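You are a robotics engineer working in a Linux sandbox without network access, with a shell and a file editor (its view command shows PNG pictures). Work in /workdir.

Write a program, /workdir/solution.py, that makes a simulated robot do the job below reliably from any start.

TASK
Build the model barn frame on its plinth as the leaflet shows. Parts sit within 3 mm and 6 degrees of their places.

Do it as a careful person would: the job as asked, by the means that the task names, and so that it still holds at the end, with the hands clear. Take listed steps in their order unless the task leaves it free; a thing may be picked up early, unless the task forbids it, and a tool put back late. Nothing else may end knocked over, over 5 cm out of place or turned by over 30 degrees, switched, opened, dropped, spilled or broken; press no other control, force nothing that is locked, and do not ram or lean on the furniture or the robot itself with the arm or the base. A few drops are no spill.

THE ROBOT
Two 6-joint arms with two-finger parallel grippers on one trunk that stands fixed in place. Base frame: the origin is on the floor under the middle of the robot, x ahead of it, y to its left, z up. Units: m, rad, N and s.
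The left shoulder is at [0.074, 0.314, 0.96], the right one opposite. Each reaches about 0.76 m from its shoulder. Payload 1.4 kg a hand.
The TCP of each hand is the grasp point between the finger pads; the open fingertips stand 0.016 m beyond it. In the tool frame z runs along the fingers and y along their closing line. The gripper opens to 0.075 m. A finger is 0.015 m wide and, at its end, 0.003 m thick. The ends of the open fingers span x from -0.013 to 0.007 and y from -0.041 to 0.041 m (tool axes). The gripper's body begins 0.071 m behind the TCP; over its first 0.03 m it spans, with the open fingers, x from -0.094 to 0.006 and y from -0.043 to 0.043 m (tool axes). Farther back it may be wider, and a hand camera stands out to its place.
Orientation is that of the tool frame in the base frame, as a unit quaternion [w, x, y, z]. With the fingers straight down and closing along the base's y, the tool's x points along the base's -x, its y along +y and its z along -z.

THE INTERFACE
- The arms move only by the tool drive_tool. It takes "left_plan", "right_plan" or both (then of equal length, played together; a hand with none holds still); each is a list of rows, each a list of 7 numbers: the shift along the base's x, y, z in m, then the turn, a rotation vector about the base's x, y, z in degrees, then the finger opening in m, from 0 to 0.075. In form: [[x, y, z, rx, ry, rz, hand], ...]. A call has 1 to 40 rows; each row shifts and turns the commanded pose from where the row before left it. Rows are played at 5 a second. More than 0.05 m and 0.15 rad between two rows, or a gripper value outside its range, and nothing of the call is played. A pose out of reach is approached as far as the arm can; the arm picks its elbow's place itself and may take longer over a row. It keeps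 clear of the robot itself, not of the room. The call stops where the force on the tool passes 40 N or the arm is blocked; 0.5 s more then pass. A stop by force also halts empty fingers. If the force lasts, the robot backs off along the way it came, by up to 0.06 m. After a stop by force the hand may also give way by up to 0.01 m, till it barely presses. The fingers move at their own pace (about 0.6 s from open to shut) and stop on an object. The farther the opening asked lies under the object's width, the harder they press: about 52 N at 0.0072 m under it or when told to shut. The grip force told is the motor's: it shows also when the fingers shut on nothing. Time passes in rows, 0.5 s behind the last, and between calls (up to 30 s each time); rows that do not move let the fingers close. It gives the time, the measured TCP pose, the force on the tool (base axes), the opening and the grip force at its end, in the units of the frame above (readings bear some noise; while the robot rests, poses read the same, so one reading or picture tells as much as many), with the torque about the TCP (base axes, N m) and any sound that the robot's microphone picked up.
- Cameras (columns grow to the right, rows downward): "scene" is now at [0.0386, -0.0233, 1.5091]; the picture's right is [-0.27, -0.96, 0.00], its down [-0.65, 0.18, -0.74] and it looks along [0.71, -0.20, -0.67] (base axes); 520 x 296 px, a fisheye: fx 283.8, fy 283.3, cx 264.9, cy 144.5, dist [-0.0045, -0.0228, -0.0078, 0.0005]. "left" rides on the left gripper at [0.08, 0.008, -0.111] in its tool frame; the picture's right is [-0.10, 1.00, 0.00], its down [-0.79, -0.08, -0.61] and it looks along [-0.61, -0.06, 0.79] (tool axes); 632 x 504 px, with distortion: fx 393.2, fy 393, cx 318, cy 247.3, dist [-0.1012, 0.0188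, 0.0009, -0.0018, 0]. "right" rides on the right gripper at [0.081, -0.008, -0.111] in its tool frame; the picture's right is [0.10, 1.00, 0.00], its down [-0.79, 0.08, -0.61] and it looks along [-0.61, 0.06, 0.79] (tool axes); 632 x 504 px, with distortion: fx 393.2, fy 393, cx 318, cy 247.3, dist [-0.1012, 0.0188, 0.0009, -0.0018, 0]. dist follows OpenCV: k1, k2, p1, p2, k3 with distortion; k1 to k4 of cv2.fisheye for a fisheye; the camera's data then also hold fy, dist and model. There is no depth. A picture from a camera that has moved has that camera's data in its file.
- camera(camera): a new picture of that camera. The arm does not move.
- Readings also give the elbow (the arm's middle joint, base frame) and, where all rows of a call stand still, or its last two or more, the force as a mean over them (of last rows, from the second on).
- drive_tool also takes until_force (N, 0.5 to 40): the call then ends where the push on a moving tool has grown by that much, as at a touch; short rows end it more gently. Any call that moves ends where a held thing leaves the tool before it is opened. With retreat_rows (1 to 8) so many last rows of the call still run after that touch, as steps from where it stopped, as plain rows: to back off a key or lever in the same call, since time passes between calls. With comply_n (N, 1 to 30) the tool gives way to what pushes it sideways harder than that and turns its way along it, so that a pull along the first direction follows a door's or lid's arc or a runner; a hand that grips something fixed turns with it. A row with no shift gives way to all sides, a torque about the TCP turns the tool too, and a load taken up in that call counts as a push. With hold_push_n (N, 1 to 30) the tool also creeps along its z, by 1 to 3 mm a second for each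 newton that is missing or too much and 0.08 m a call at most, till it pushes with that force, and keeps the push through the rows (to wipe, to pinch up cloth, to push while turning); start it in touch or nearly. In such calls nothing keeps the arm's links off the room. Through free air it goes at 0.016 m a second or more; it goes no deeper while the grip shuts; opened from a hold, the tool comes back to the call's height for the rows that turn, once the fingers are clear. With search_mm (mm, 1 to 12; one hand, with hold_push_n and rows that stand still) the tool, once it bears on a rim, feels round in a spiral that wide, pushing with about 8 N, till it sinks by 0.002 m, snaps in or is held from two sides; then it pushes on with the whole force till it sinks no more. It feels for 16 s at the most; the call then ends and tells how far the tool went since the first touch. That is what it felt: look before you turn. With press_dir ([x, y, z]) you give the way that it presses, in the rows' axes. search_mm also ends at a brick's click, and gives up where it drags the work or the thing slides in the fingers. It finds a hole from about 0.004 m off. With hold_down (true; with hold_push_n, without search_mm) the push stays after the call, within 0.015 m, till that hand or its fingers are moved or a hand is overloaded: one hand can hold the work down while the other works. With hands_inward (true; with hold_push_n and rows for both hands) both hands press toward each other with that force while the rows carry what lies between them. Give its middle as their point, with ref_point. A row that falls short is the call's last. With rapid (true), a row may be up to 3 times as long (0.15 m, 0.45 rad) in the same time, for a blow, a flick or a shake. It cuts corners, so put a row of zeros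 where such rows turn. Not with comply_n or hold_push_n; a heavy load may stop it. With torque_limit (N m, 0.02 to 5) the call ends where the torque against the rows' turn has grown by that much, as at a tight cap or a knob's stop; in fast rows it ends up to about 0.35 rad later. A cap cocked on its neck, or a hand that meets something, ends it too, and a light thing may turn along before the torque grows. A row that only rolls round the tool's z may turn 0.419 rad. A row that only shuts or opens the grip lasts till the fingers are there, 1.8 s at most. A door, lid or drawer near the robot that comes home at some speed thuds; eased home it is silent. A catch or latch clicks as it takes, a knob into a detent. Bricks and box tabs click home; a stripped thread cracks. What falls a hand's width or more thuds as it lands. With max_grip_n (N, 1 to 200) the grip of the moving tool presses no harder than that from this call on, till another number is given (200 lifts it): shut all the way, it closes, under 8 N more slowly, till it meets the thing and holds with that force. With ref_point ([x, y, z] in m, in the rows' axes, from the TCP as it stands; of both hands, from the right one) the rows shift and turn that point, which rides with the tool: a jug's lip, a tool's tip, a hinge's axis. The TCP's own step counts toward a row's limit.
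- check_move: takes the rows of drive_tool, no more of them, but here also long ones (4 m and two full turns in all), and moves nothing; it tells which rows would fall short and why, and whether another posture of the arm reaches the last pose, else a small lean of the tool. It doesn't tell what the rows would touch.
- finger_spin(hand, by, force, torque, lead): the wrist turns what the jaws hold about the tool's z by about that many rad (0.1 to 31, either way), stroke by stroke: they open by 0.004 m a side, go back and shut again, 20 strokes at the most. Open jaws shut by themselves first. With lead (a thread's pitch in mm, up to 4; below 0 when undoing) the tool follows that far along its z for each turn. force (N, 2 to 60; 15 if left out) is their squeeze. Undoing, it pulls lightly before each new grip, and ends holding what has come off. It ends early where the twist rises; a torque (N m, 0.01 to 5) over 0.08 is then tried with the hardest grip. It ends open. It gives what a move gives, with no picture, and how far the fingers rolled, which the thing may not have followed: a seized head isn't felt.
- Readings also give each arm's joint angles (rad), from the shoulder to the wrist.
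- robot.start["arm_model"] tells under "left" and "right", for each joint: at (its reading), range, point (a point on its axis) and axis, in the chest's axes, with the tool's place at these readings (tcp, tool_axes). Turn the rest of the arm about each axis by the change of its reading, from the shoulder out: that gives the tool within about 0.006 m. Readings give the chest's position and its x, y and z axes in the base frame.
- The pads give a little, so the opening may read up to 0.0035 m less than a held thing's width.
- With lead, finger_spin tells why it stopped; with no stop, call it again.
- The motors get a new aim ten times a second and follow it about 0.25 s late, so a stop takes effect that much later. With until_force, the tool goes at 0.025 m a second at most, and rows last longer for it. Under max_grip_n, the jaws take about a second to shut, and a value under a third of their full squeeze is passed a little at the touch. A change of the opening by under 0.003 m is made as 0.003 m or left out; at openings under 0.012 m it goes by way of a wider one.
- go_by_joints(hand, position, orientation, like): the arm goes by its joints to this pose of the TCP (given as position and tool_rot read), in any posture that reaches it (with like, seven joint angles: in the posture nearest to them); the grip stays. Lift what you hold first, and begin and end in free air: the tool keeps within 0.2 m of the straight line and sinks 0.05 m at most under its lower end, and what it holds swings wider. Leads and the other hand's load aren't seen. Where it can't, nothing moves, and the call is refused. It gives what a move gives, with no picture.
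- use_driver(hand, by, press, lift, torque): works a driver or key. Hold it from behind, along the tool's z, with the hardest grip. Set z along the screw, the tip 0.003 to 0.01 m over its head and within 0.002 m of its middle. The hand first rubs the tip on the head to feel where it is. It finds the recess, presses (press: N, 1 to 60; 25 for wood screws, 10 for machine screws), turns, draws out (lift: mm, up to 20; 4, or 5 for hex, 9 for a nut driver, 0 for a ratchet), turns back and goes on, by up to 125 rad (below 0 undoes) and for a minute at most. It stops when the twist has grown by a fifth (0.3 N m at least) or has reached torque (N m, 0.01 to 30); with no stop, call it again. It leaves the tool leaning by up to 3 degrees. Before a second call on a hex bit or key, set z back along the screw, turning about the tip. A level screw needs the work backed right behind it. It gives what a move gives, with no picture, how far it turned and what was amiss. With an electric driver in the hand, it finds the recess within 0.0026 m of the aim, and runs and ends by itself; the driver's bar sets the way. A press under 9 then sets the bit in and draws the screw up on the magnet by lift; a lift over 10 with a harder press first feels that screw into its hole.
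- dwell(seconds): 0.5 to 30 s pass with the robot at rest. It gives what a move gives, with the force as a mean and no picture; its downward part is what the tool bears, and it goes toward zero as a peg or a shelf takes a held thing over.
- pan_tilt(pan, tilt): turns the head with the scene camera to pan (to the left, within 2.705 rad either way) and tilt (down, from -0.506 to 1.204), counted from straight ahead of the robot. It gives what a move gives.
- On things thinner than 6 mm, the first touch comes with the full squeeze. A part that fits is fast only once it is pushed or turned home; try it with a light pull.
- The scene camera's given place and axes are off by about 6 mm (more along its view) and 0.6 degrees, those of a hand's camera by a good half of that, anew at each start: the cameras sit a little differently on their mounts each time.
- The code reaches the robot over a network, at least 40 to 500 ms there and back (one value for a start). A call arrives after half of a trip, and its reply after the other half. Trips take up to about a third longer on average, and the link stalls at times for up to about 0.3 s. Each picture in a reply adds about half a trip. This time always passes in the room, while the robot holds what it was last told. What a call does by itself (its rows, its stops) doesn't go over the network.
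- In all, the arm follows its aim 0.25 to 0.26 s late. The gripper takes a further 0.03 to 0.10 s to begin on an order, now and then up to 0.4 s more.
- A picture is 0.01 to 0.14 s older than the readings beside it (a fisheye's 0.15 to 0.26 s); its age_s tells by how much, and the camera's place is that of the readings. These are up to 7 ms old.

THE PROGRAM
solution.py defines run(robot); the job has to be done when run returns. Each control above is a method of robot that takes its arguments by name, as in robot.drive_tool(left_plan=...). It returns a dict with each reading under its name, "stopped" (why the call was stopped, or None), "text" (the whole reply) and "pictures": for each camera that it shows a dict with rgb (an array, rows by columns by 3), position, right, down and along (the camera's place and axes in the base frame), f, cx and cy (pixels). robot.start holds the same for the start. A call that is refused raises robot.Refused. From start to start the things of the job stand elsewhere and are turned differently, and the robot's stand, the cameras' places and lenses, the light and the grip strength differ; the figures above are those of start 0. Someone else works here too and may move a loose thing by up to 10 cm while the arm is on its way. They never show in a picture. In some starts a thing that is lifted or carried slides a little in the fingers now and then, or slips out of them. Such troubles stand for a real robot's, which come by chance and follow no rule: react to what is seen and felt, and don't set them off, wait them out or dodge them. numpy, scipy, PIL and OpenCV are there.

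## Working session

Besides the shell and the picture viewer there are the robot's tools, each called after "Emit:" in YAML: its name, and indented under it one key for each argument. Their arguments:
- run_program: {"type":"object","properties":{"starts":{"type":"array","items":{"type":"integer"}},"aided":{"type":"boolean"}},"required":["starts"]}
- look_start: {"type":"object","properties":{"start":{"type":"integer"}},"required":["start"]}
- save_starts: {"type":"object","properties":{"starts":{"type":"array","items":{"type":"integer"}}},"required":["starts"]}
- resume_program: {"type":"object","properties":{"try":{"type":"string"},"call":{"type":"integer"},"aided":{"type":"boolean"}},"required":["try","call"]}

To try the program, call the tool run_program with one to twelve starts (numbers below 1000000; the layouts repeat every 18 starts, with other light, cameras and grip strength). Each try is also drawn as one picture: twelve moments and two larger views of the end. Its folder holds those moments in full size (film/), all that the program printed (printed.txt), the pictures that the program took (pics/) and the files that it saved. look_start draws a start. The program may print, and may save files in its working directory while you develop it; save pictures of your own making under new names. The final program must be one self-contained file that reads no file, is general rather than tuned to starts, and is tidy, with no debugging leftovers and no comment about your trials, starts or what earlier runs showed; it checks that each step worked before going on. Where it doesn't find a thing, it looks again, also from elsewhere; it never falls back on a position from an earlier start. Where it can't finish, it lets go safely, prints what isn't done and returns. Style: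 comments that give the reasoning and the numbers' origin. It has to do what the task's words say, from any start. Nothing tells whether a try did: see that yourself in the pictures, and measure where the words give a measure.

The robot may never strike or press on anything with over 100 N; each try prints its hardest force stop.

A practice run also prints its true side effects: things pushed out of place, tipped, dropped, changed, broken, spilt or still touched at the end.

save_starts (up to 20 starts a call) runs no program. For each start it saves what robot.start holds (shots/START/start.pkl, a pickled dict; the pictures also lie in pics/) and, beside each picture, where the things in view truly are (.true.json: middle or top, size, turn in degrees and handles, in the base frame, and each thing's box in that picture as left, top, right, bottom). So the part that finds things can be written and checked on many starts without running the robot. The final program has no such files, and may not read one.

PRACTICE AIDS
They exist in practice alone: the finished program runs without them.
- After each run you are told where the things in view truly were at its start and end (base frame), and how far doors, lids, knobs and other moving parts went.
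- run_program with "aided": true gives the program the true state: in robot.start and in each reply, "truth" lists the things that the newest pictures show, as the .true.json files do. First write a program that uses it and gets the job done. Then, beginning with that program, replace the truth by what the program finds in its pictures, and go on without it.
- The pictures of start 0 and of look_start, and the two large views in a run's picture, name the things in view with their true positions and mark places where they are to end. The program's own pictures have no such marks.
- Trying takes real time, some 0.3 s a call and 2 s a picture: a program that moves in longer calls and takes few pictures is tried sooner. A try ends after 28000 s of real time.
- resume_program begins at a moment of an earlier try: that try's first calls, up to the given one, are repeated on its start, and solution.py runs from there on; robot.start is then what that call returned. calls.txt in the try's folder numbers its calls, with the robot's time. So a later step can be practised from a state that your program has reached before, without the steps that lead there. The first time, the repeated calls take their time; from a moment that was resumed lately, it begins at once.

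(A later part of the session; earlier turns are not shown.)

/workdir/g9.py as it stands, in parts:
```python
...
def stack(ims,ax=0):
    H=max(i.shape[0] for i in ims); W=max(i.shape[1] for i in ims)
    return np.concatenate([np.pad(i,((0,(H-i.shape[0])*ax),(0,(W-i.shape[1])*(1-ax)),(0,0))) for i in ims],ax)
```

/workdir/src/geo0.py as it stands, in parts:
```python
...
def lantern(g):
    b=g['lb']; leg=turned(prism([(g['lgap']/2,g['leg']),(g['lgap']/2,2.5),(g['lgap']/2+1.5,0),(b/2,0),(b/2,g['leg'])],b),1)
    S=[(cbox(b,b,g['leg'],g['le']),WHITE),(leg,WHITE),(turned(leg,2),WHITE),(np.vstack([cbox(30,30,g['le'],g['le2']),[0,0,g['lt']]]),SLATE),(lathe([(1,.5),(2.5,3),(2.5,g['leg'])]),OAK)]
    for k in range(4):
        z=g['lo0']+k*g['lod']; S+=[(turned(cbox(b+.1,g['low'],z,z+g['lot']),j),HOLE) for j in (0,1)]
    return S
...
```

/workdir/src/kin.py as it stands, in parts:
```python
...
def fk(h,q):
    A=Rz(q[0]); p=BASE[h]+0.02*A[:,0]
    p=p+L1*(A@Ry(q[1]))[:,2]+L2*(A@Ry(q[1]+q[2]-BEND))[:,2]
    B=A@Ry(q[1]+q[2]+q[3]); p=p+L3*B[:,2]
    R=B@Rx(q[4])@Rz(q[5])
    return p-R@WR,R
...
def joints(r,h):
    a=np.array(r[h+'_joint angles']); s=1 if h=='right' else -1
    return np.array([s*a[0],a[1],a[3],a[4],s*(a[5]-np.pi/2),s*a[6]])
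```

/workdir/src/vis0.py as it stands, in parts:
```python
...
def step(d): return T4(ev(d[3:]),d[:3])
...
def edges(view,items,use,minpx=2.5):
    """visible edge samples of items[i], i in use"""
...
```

View /workdir/tmp/a.png

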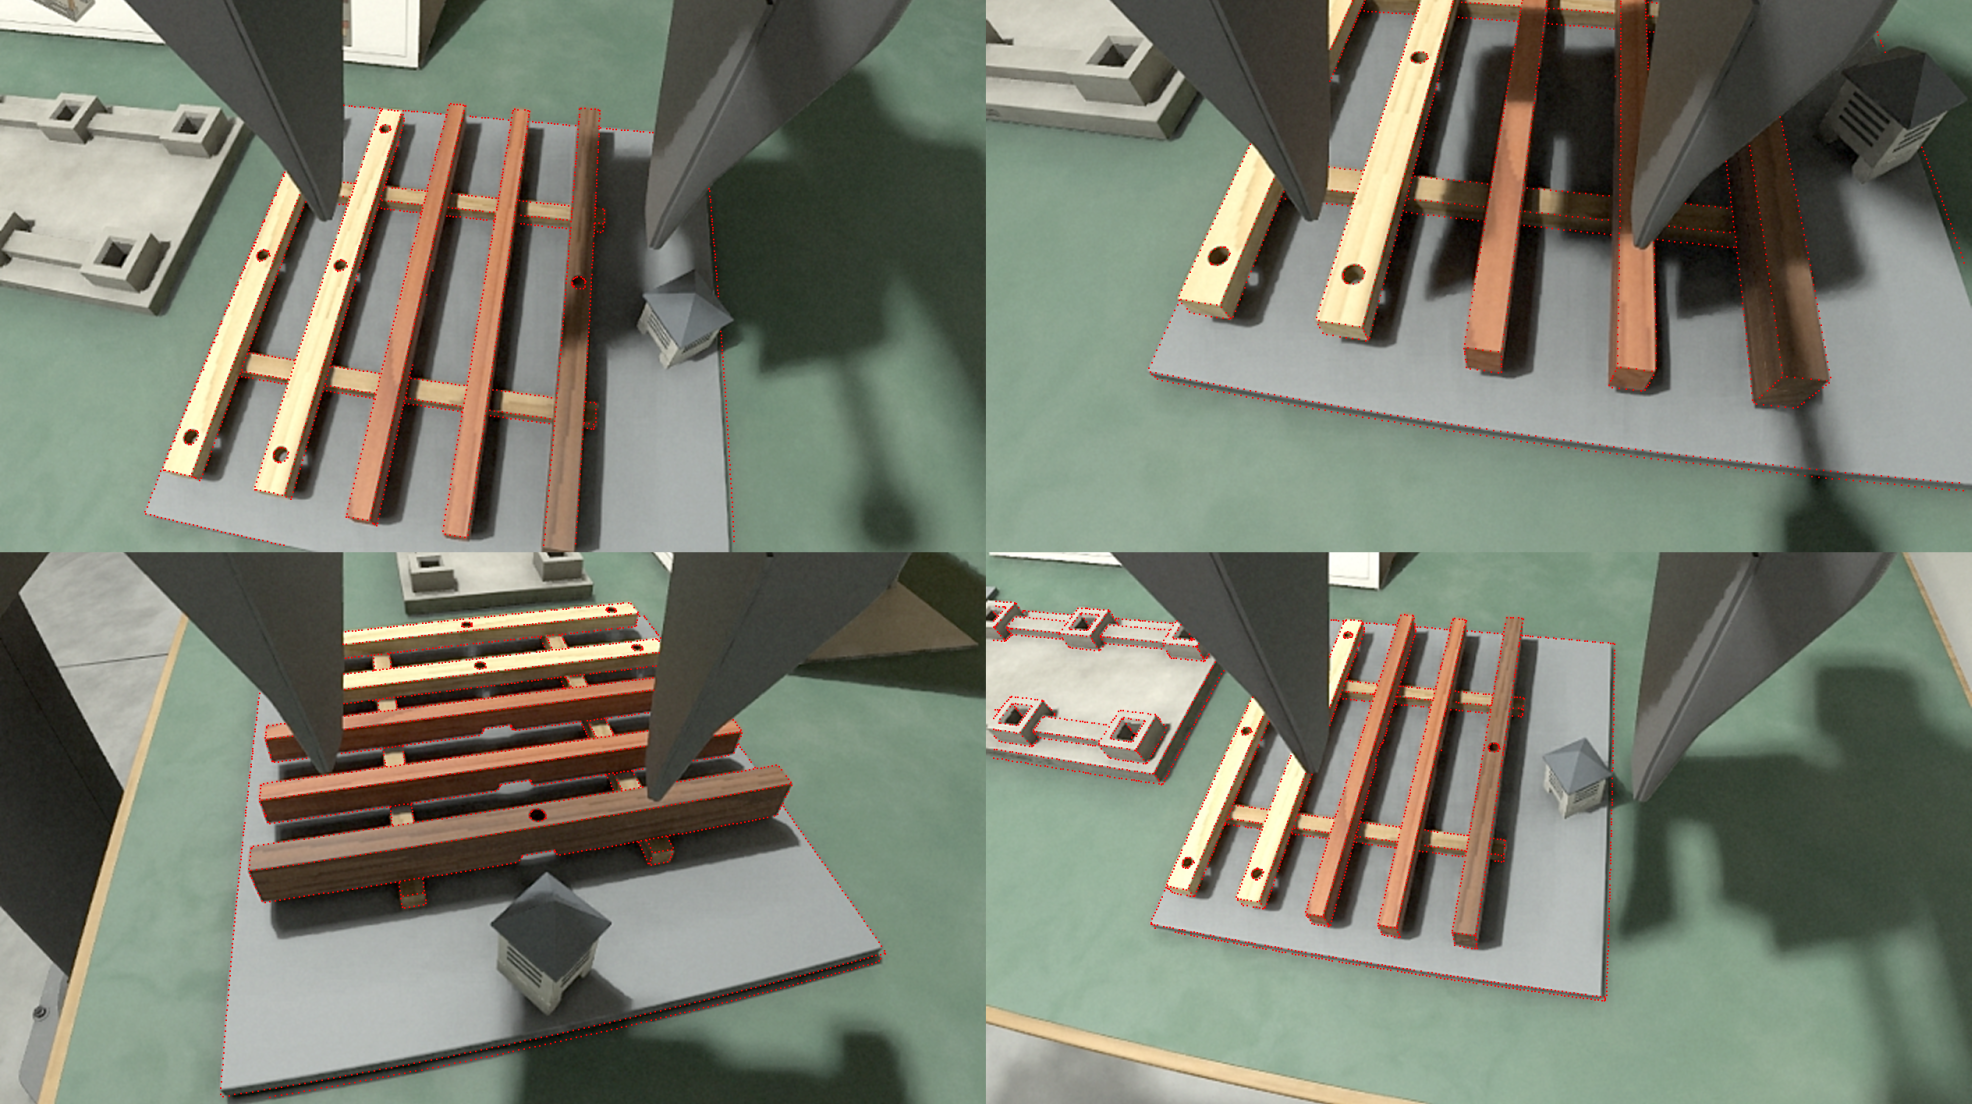

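```bash
mkdir -p /workdir/prog && cd /workdir && cat > prog/a_base.py <<'E'
"""Build the model barn frame: six posts, two wall plates, three trusses, two purlins, the ridge and the lantern.

The fits leave about 2 mm of lead-in, while the arms' readings are off by far more. So the program keeps a model
of every part, matches the models' edges to each picture, and lets one Kalman filter estimate the parts' poses
together with the errors of the arms and cameras. Each part is then picked, hovered over its place until the
picture shows it in line, lowered, and checked.

Poses are 4 x 4 matrices in metres. Shapes are written in millimetres, as measured in the hand cameras' pictures.
"""
import itertools

import cv2
import numpy as np
from scipy.spatial import ConvexHull
from scipy.spatial.transform import Rotation

MM = 1e-3
DEG = np.pi / 180
X, Y, Z = range(3)
RNG = np.random.default_rng(0)
inv = np.linalg.inv
norm = np.linalg.norm


class Setback(Exception):
    """A step did not work; the caller may try it another way."""


# ---------------------------------------------------------------------------------------------------- frames

def frame(axes=np.eye(3), origin=(0, 0, 0)):
    T = np.eye(4)
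    T[:3, :3], T[:3, 3] = axes, origin
    return T


def shift(x=0.0, y=0.0, z=0.0):
    return frame(origin=(x, y, z))


def turn(axis, angle):
    T, c, s = np.eye(4), np.cos(angle), np.sin(angle)
    i, j = (axis + 1) % 3, (axis + 2) % 3
    T[i, i], T[i, j], T[j, i], T[j, j] = c, -s, s, c
    return T


def carry(T, points):
    return np.asarray(points) @ T[:3, :3].T + T[:3, 3]


def rotvec(T):
    return Rotation.from_matrix(T[:3, :3]).as_rotvec()


def nudged(T, step):
    """T moved by step[:3] and turned about its own origin by step[3:], both in its parent's axes."""
    return frame(Rotation.from_rotvec(step[3:]).as_matrix() @ T[:3, :3], T[:3, 3] + step[:3])


def offset(T, goal):
    """The step that nudges T onto goal."""
    return np.r_[goal[:3, 3] - T[:3, 3], rotvec(goal @ inv(T))]


def adjoint(T):
    """Takes a small motion given in the frame T to the same motion about the parent's origin."""
    A = np.zeros((6, 6))
    A[:3, :3] = A[3:, 3:] = T[:3, :3]
    A[:3, 3:] = np.cross(T[:3, 3], T[:3, :3].T).T
    return A


def heading(T):
    return np.arctan2(T[1, 0], T[0, 0])


def unit(v):
    return v / (norm(v, axis=-1, keepdims=True) + 1e-12)


# ------------------------------------------------------------------------------------------------ kinematics
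# Lengths and ranges are those of robot.start["arm_model"], reduced to the six joints that move. The side is +1 for
# the left arm and -1 for the right one.

UPPER_ARM, FOREARM, WRIST_LINK, ELBOW_BEND, SHOULDER_OUT = 0.264, 0.2522, 0.0739, 0.2402, 0.02
WRIST_IN_TOOL = np.array([-0.044, 0, -0.1664])
JOINT_LOW = np.array([-2.583, -1.536, 0.035, -1.536, -1.536, -2.059])
JOINT_HIGH = np.array([2.583, 2.059, 3.054, 1.536, 1.536, 2.059])
JOINT_AXES = (Z, Y, Y, Y, X, Z)
LINKS = (shift(), shift(x=SHOULDER_OUT), shift(z=UPPER_ARM),
         turn(Y, -ELBOW_BEND) @ shift(z=FOREARM) @ turn(Y, ELBOW_BEND), shift(z=WRIST_LINK), shift())
FINGERS_DOWN = turn(Y, np.pi)


def shoulder(side):
    return np.array([0.06, 0.3 * side, 0.96])


def joint_frames(side, q):
    frames, T = [], shift(*shoulder(side))
    for link, axis, angle in zip(LINKS, JOINT_AXES, q):
        T = T @ link @ turn(axis, angle)
        frames.append(T)
    return frames


def tool_at(side, q):
    return joint_frames(side, q)[-1] @ shift(*-WRIST_IN_TOOL)


def joints_for(side, T):
    """Joint angles for one or many tool poses, and the angle left to the nearest limit (below 0: out of reach)."""
    R = T[..., :3, :3]
    wx, wy, wz = np.moveaxis(T[..., :3, 3] + R @ WRIST_IN_TOOL - shoulder(side), -1, 0)
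    swing = np.arctan2(wy, wx)
    c, s = np.cos(swing)[..., None], np.sin(swing)[..., None]
    out, across = c * R[..., 0, :] + s * R[..., 1, :], c * R[..., 1, :] - s * R[..., 0, :]
    slope = np.arctan2(out[..., 2], R[..., 2, 2]) % (2 * np.pi)
    r, z = np.hypot(wx, wy) - SHOULDER_OUT - WRIST_LINK * np.sin(slope), wz - WRIST_LINK * np.cos(slope)
    cos_elbow = (r * r + z * z - UPPER_ARM ** 2 - FOREARM ** 2) / (2 * UPPER_ARM * FOREARM)
    elbow = np.arccos(np.clip(cos_elbow, -1, 1))
    lift = np.arctan2(r, z) - np.arctan2(FOREARM * np.sin(elbow), UPPER_ARM + FOREARM * np.cos(elbow))
    q = np.stack([swing, lift, elbow + ELBOW_BEND, slope - lift - elbow - ELBOW_BEND,
                  -np.arcsin(np.clip(across[..., 2], -1, 1)), np.arctan2(across[..., 0], across[..., 1])], -1)
    # A nearly straight elbow counts as a limit too: there a millimetre takes a large turn of the joints.
    return q, np.minimum(np.minimum(q - JOINT_LOW, JOINT_HIGH - q).min(-1), 1.5 * (1 - cos_elbow))


E
cat > prog/b_shapes.py <<'E'
# ---------------------------------------------------------------------------------------------------- shapes

ANY, MAT, STONE, BOARD, OAK, PINE, RED, BROWN, HOLE, WHITE, SLATE, FINGER, CASING = range(13)


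class Shape:
    """A union of convex solids, each given as (corner points in mm, material), with points along its edges."""

    def __init__(self, solids, spacing=2 * MM):
        self.planes, self.balls, self.materials, points, tangents = [], [], [], [], []
        for corners, material in solids:
            corners = np.asarray(corners, float) * MM
            hull = ConvexHull(corners)
            faces = hull.equations
            self.planes.append(faces[np.unique(np.round(faces * [1e3, 1e3, 1e3, 1e5]) + 0.0, True, axis=0)[1]])
            middle = (corners.min(0) + corners.max(0)) / 2
            self.balls.append([*middle, norm(corners - middle, axis=1).max()])
            self.materials.append(material)
            for i, neighbours in enumerate(hull.neighbors):
                for j in neighbours:
                    if j > i and faces[i, :3] @ faces[j, :3] < 0.9999:
                        a, b = corners[np.intersect1d(hull.simplices[i], hull.simplices[j])]
                        count = max(1, round(norm(b - a) / spacing))
                        points.append(a + np.outer((np.arange(count) + 0.5) / count, b - a))
                        tangents.append(np.tile(unit(b - a), (count, 1)))
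        self.balls, points, tangents = np.array(self.balls), np.vstack(points), np.vstack(tangents)
        # Where two solids join flush there is no edge: a ring of probes round it lies half or all in one material.
        u = unit(np.cross(tangents, [0.3, 0.5, 0.8]))
        v = np.cross(tangents, u)
        ring = np.stack([self.material_at(points + 0.25 * MM * (np.cos(a) * u + np.sin(a) * v))
                         for a in np.arange(16) * np.pi / 8 + 0.1], 1)
        inside = (ring >= 0).sum(1)
        real = (inside % 8 > 0) | ((inside == 8) & ((ring == ring.max(1)[:, None]).sum(1) < 8))
        self.points, self.tangents = points[real], tangents[real]
        self.low, self.high = points.min(0), points.max(0)
        self.middle = (self.low + self.high) / 2
        self.radius = norm(points - self.middle, axis=1).max()
        self.outline = self.points[np.unique(np.round(self.points / (4 * MM)), True, axis=0)[1]]

    def material_at(self, points):
        found = np.full(len(points), -1)
        for planes, material in zip(self.planes, self.materials):
            found[(points @ planes[:, :3].T + planes[:, 3]).max(1) < 0] = material
        return found

    def distance(self, points, limit):
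        """A lower bound of the distance from the nearest of the points (below 0: inside), capped at limit."""
        points = points[((points > self.low - limit) & (points < self.high + limit)).all(1)]
        if len(points):
            apart = norm(np.clip(self.balls[:, :3], points.min(0), points.max(0)) - self.balls[:, :3], axis=1)
            for k in np.nonzero(apart < self.balls[:, 3] + limit)[0]:
                limit = min(limit, (points @ self.planes[k][:, :3].T + self.planes[k][:, 3]).max(1).min())
        return limit


def box(xs, ys, zs):
    return np.array(list(itertools.product(xs, ys, zs)), float)


def block(length, width, bottom, top, x=0, y=0):
    return box((x - length / 2, x + length / 2), (y - width / 2, y + width / 2), (bottom, top))


def prism(profile, width):
    return np.array([[x, y, z] for x, z in profile for y in (-width / 2, width / 2)], float)


def turned_part(profile, x=0):
    return np.array([[x + r * np.cos(a), r * np.sin(a), z] for r, z in profile for a in np.arange(12) * np.pi / 6])


def quarters(corners, which=range(4)):
    return [carry(turn(Z, k * np.pi / 2), corners) for k in which]


def hole(x, z):
    """A bore is modelled as the dark disc that it shows."""
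    return turned_part([(3.4, z - 1), (3.4, z + 0.05)], x), HOLE


SOCKETS = [(x, y) for y in (-48, 48) for x in (-96, 0, 96)]
HOLDERS = [(x, y) for x in (-112, -64) for y in (-55, 0, 55)]
RAILS = (0, 55, 110)


def plinth_shape():
    wall = [[r, s * r, z] for r, z in ((15, 14), (15, 30), (9.1, 30), (7.3, 26.8), (7.3, 14)) for s in (-1, 1)]
    return Shape([(block(240, 140, 0, 14), STONE)]
                 + [(w + [x, y, 0], STONE) for x, y in SOCKETS for w in quarters(wall)]
                 + [(block(66, 14, 14, 21.7, x, y), STONE) for x in (-48, 48) for y in (-48, 48)])


def rack_shape():
    wall = box((9, 13), (-13, 13), (8, 24))
    return Shape([(block(280, 180, 0, 8), BOARD)]
                 + [(w + [x, y, 0], OAK) for x, y in HOLDERS for w in quarters(wall)]
                 + [(block(4.6, 48, 8, 17, x + s), OAK) for x in RAILS for s in (-10.4, 10.4)])


def tray_shape():
    return Shape([(block(260, 260, 0, 8), BOARD)] + [(box((x - 5, x + 5), (-69, 124), (8, 17)), OAK) for x in (-55, 55)])


def post_shape():
    return Shape([(np.vstack([block(14, 14, 1.5, 96), block(11, 11, 0, 2)]), OAK),
                  (turned_part([(3, 96), (3, 112.5), (1.1, 115)]), PINE)])


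def truss_shape():
    half = ([(0, 60), (12, 60), (31.2, 43.5), (32.7, 39.3), (32.7, 26.5), (0, 54.5)],      # upper rafter
            [(32.7, 34), (32.7, 26.5), (49.6, 12), (68, 12), (48, 29.1), (41.8, 34)],      # lower rafter, purlin seat
            [(43.3, 28), (48, 28), (48, 43), (45, 43), (43.3, 40)],                        # the purlin's stop
            [(6.3, 57), (12, 57), (12, 69), (8, 69), (6.3, 66)])                           # cheek of the ridge slot
    return Shape([(block(136, 14, 0, 12), OAK), (block(10, 14, 12, 56), OAK)]
                 + [(solid, OAK) for profile in half for solid in quarters(prism(profile, 14), (0, 2))])


def beam_solids(width, height, material):
    """A beam 232 mm long with a notch under its middle."""
    beside_notch = prism([(7.5, 4.5), (7.5, 2), (9, 0), (116, 0), (116, 4.5)], width)
    return [(solid, material) for solid in [block(232, width, 4, height)] + quarters(beside_notch, (0, 2))]


def lantern_shape():
    leg = prism([(6.4, 9), (6.4, 2.5), (7.9, 0), (13, 0), (13, 9)], 26)
    louvres = [s for z in (13.6, 17.6, 21.6, 25.6) for s in quarters(block(26.1, 16, z, z + 2), (0, 1))]
    return Shape([(block(26, 26, 9, 33), WHITE), (np.vstack([block(30, 30, 33, 34.6), [0, 0, 49]]), SLATE),
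                  (turned_part([(1, 0.5), (2.5, 3), (2.5, 9)]), OAK)]
                 + [(solid, WHITE) for solid in quarters(leg, (1, 3))] + [(solid, HOLE) for solid in louvres])


def finger_shape(sign, with_carriage):
    """The finger on the tool's +y or -y side, shut. Only the FINGER solids are exact enough to match edges."""
    cuts = [box((back, 5.3), (-0.5 + 0.054 * (16.2 - z), outer), (z,))
            for z, back, outer in ((16.2, -4.8, 3), (-10, -30.3, 7.5), (-47, -64.5, 23.1), (-60.5, -94, 25))]
    solids = [(np.vstack(cuts[k:k + 2]), material) for k, material in enumerate((FINGER, FINGER, CASING))]
    if with_carriage:
        solids.append((box((-50, 5), (-34.7, 25), (-75, -62)), CASING))
    return Shape([(corners * [1, sign, 1], material) for corners, material in solids])


def hand_shape():
    """The gripper's rail and body, the wrist motors and the camera on its stalk, with a little to spare."""
    return Shape([(box((-75, -12), (-50, 50), (-80, -60)), CASING), (box((-94, 6), (-43, 43), (-105, -71)), CASING),
                  (box((-80, -8), (-36, 36), (-200, -105)), CASING), (box((-125, -80), (-33, 33), (-200, -135)), CASING),
                  (box((-8, 100), (-24, 24), (-132, -112)), CASING), (box((62, 100), (-24, 24), (-112, -96)), CASING)],
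                 spacing=5 * MM)


SHAPES = {"plinth": plinth_shape(), "rack": rack_shape(), "tray": tray_shape(), "post": post_shape(),
          "plate": Shape([(block(224, 14, 0, 10), PINE)] + [hole(x, z) for x in (-96, 0, 96) for z in (10, 0.9)]),
          "truss": truss_shape(), "purlin": Shape(beam_solids(10, 16, RED)),
          "ridge": Shape(beam_solids(12, 22, BROWN) + [hole(0, 22)]), "lantern": lantern_shape()}


E
time python -c "
exec(open('prog/a_base.py').read()+open('prog/b_shapes.py').read())
for k,s in SHAPES.items(): print(k,len(s.planes),len(s.points),len(s.outline))
print(len(hand_shape().outline),len(finger_shape(1,True).outline))
q=np.array([.3,.2,1.6,1.,.3,-.5]); print(joints_for(-1,tool_at(-1,q)))
T=tool_at(-1,q)
exec(open('src/kin.py').read()); print(T,fk('right',q))
"
```

```text
plinth 29 3420 1444
rack 31 3288 1364
tray 3 1896 932
post 2 428 161
plate 7 568 292
truss 10 955 481
purlin 3 544 258
ridge 4 576 286
lantern 13 810 314
735 339
(array([ 0.3,  0.2,  1.6,  1. ,  0.3, -0.5]), np.float64(0.5360000000000007))
[[-0.69993593 -0.59631327  0.39306509  0.42839299]
 [-0.6959411   0.69312125 -0.18774697 -0.25861097]
 [-0.16048576 -0.404961   -0.90013938  0.995036  ]
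 [ 0.          0.          0.          1.        ]] (array([ 0.42839299, -0.25861097,  0.995036  ]), array([[-0.69993593, -0.59631327,  0.39306509],
       [-0.6959411 ,  0.69312125, -0.18774697],
       [-0.16048576, -0.404961  , -0.90013938]]))
real	0m0.811s
user	0m0.839s
sys	0m0.067s
```

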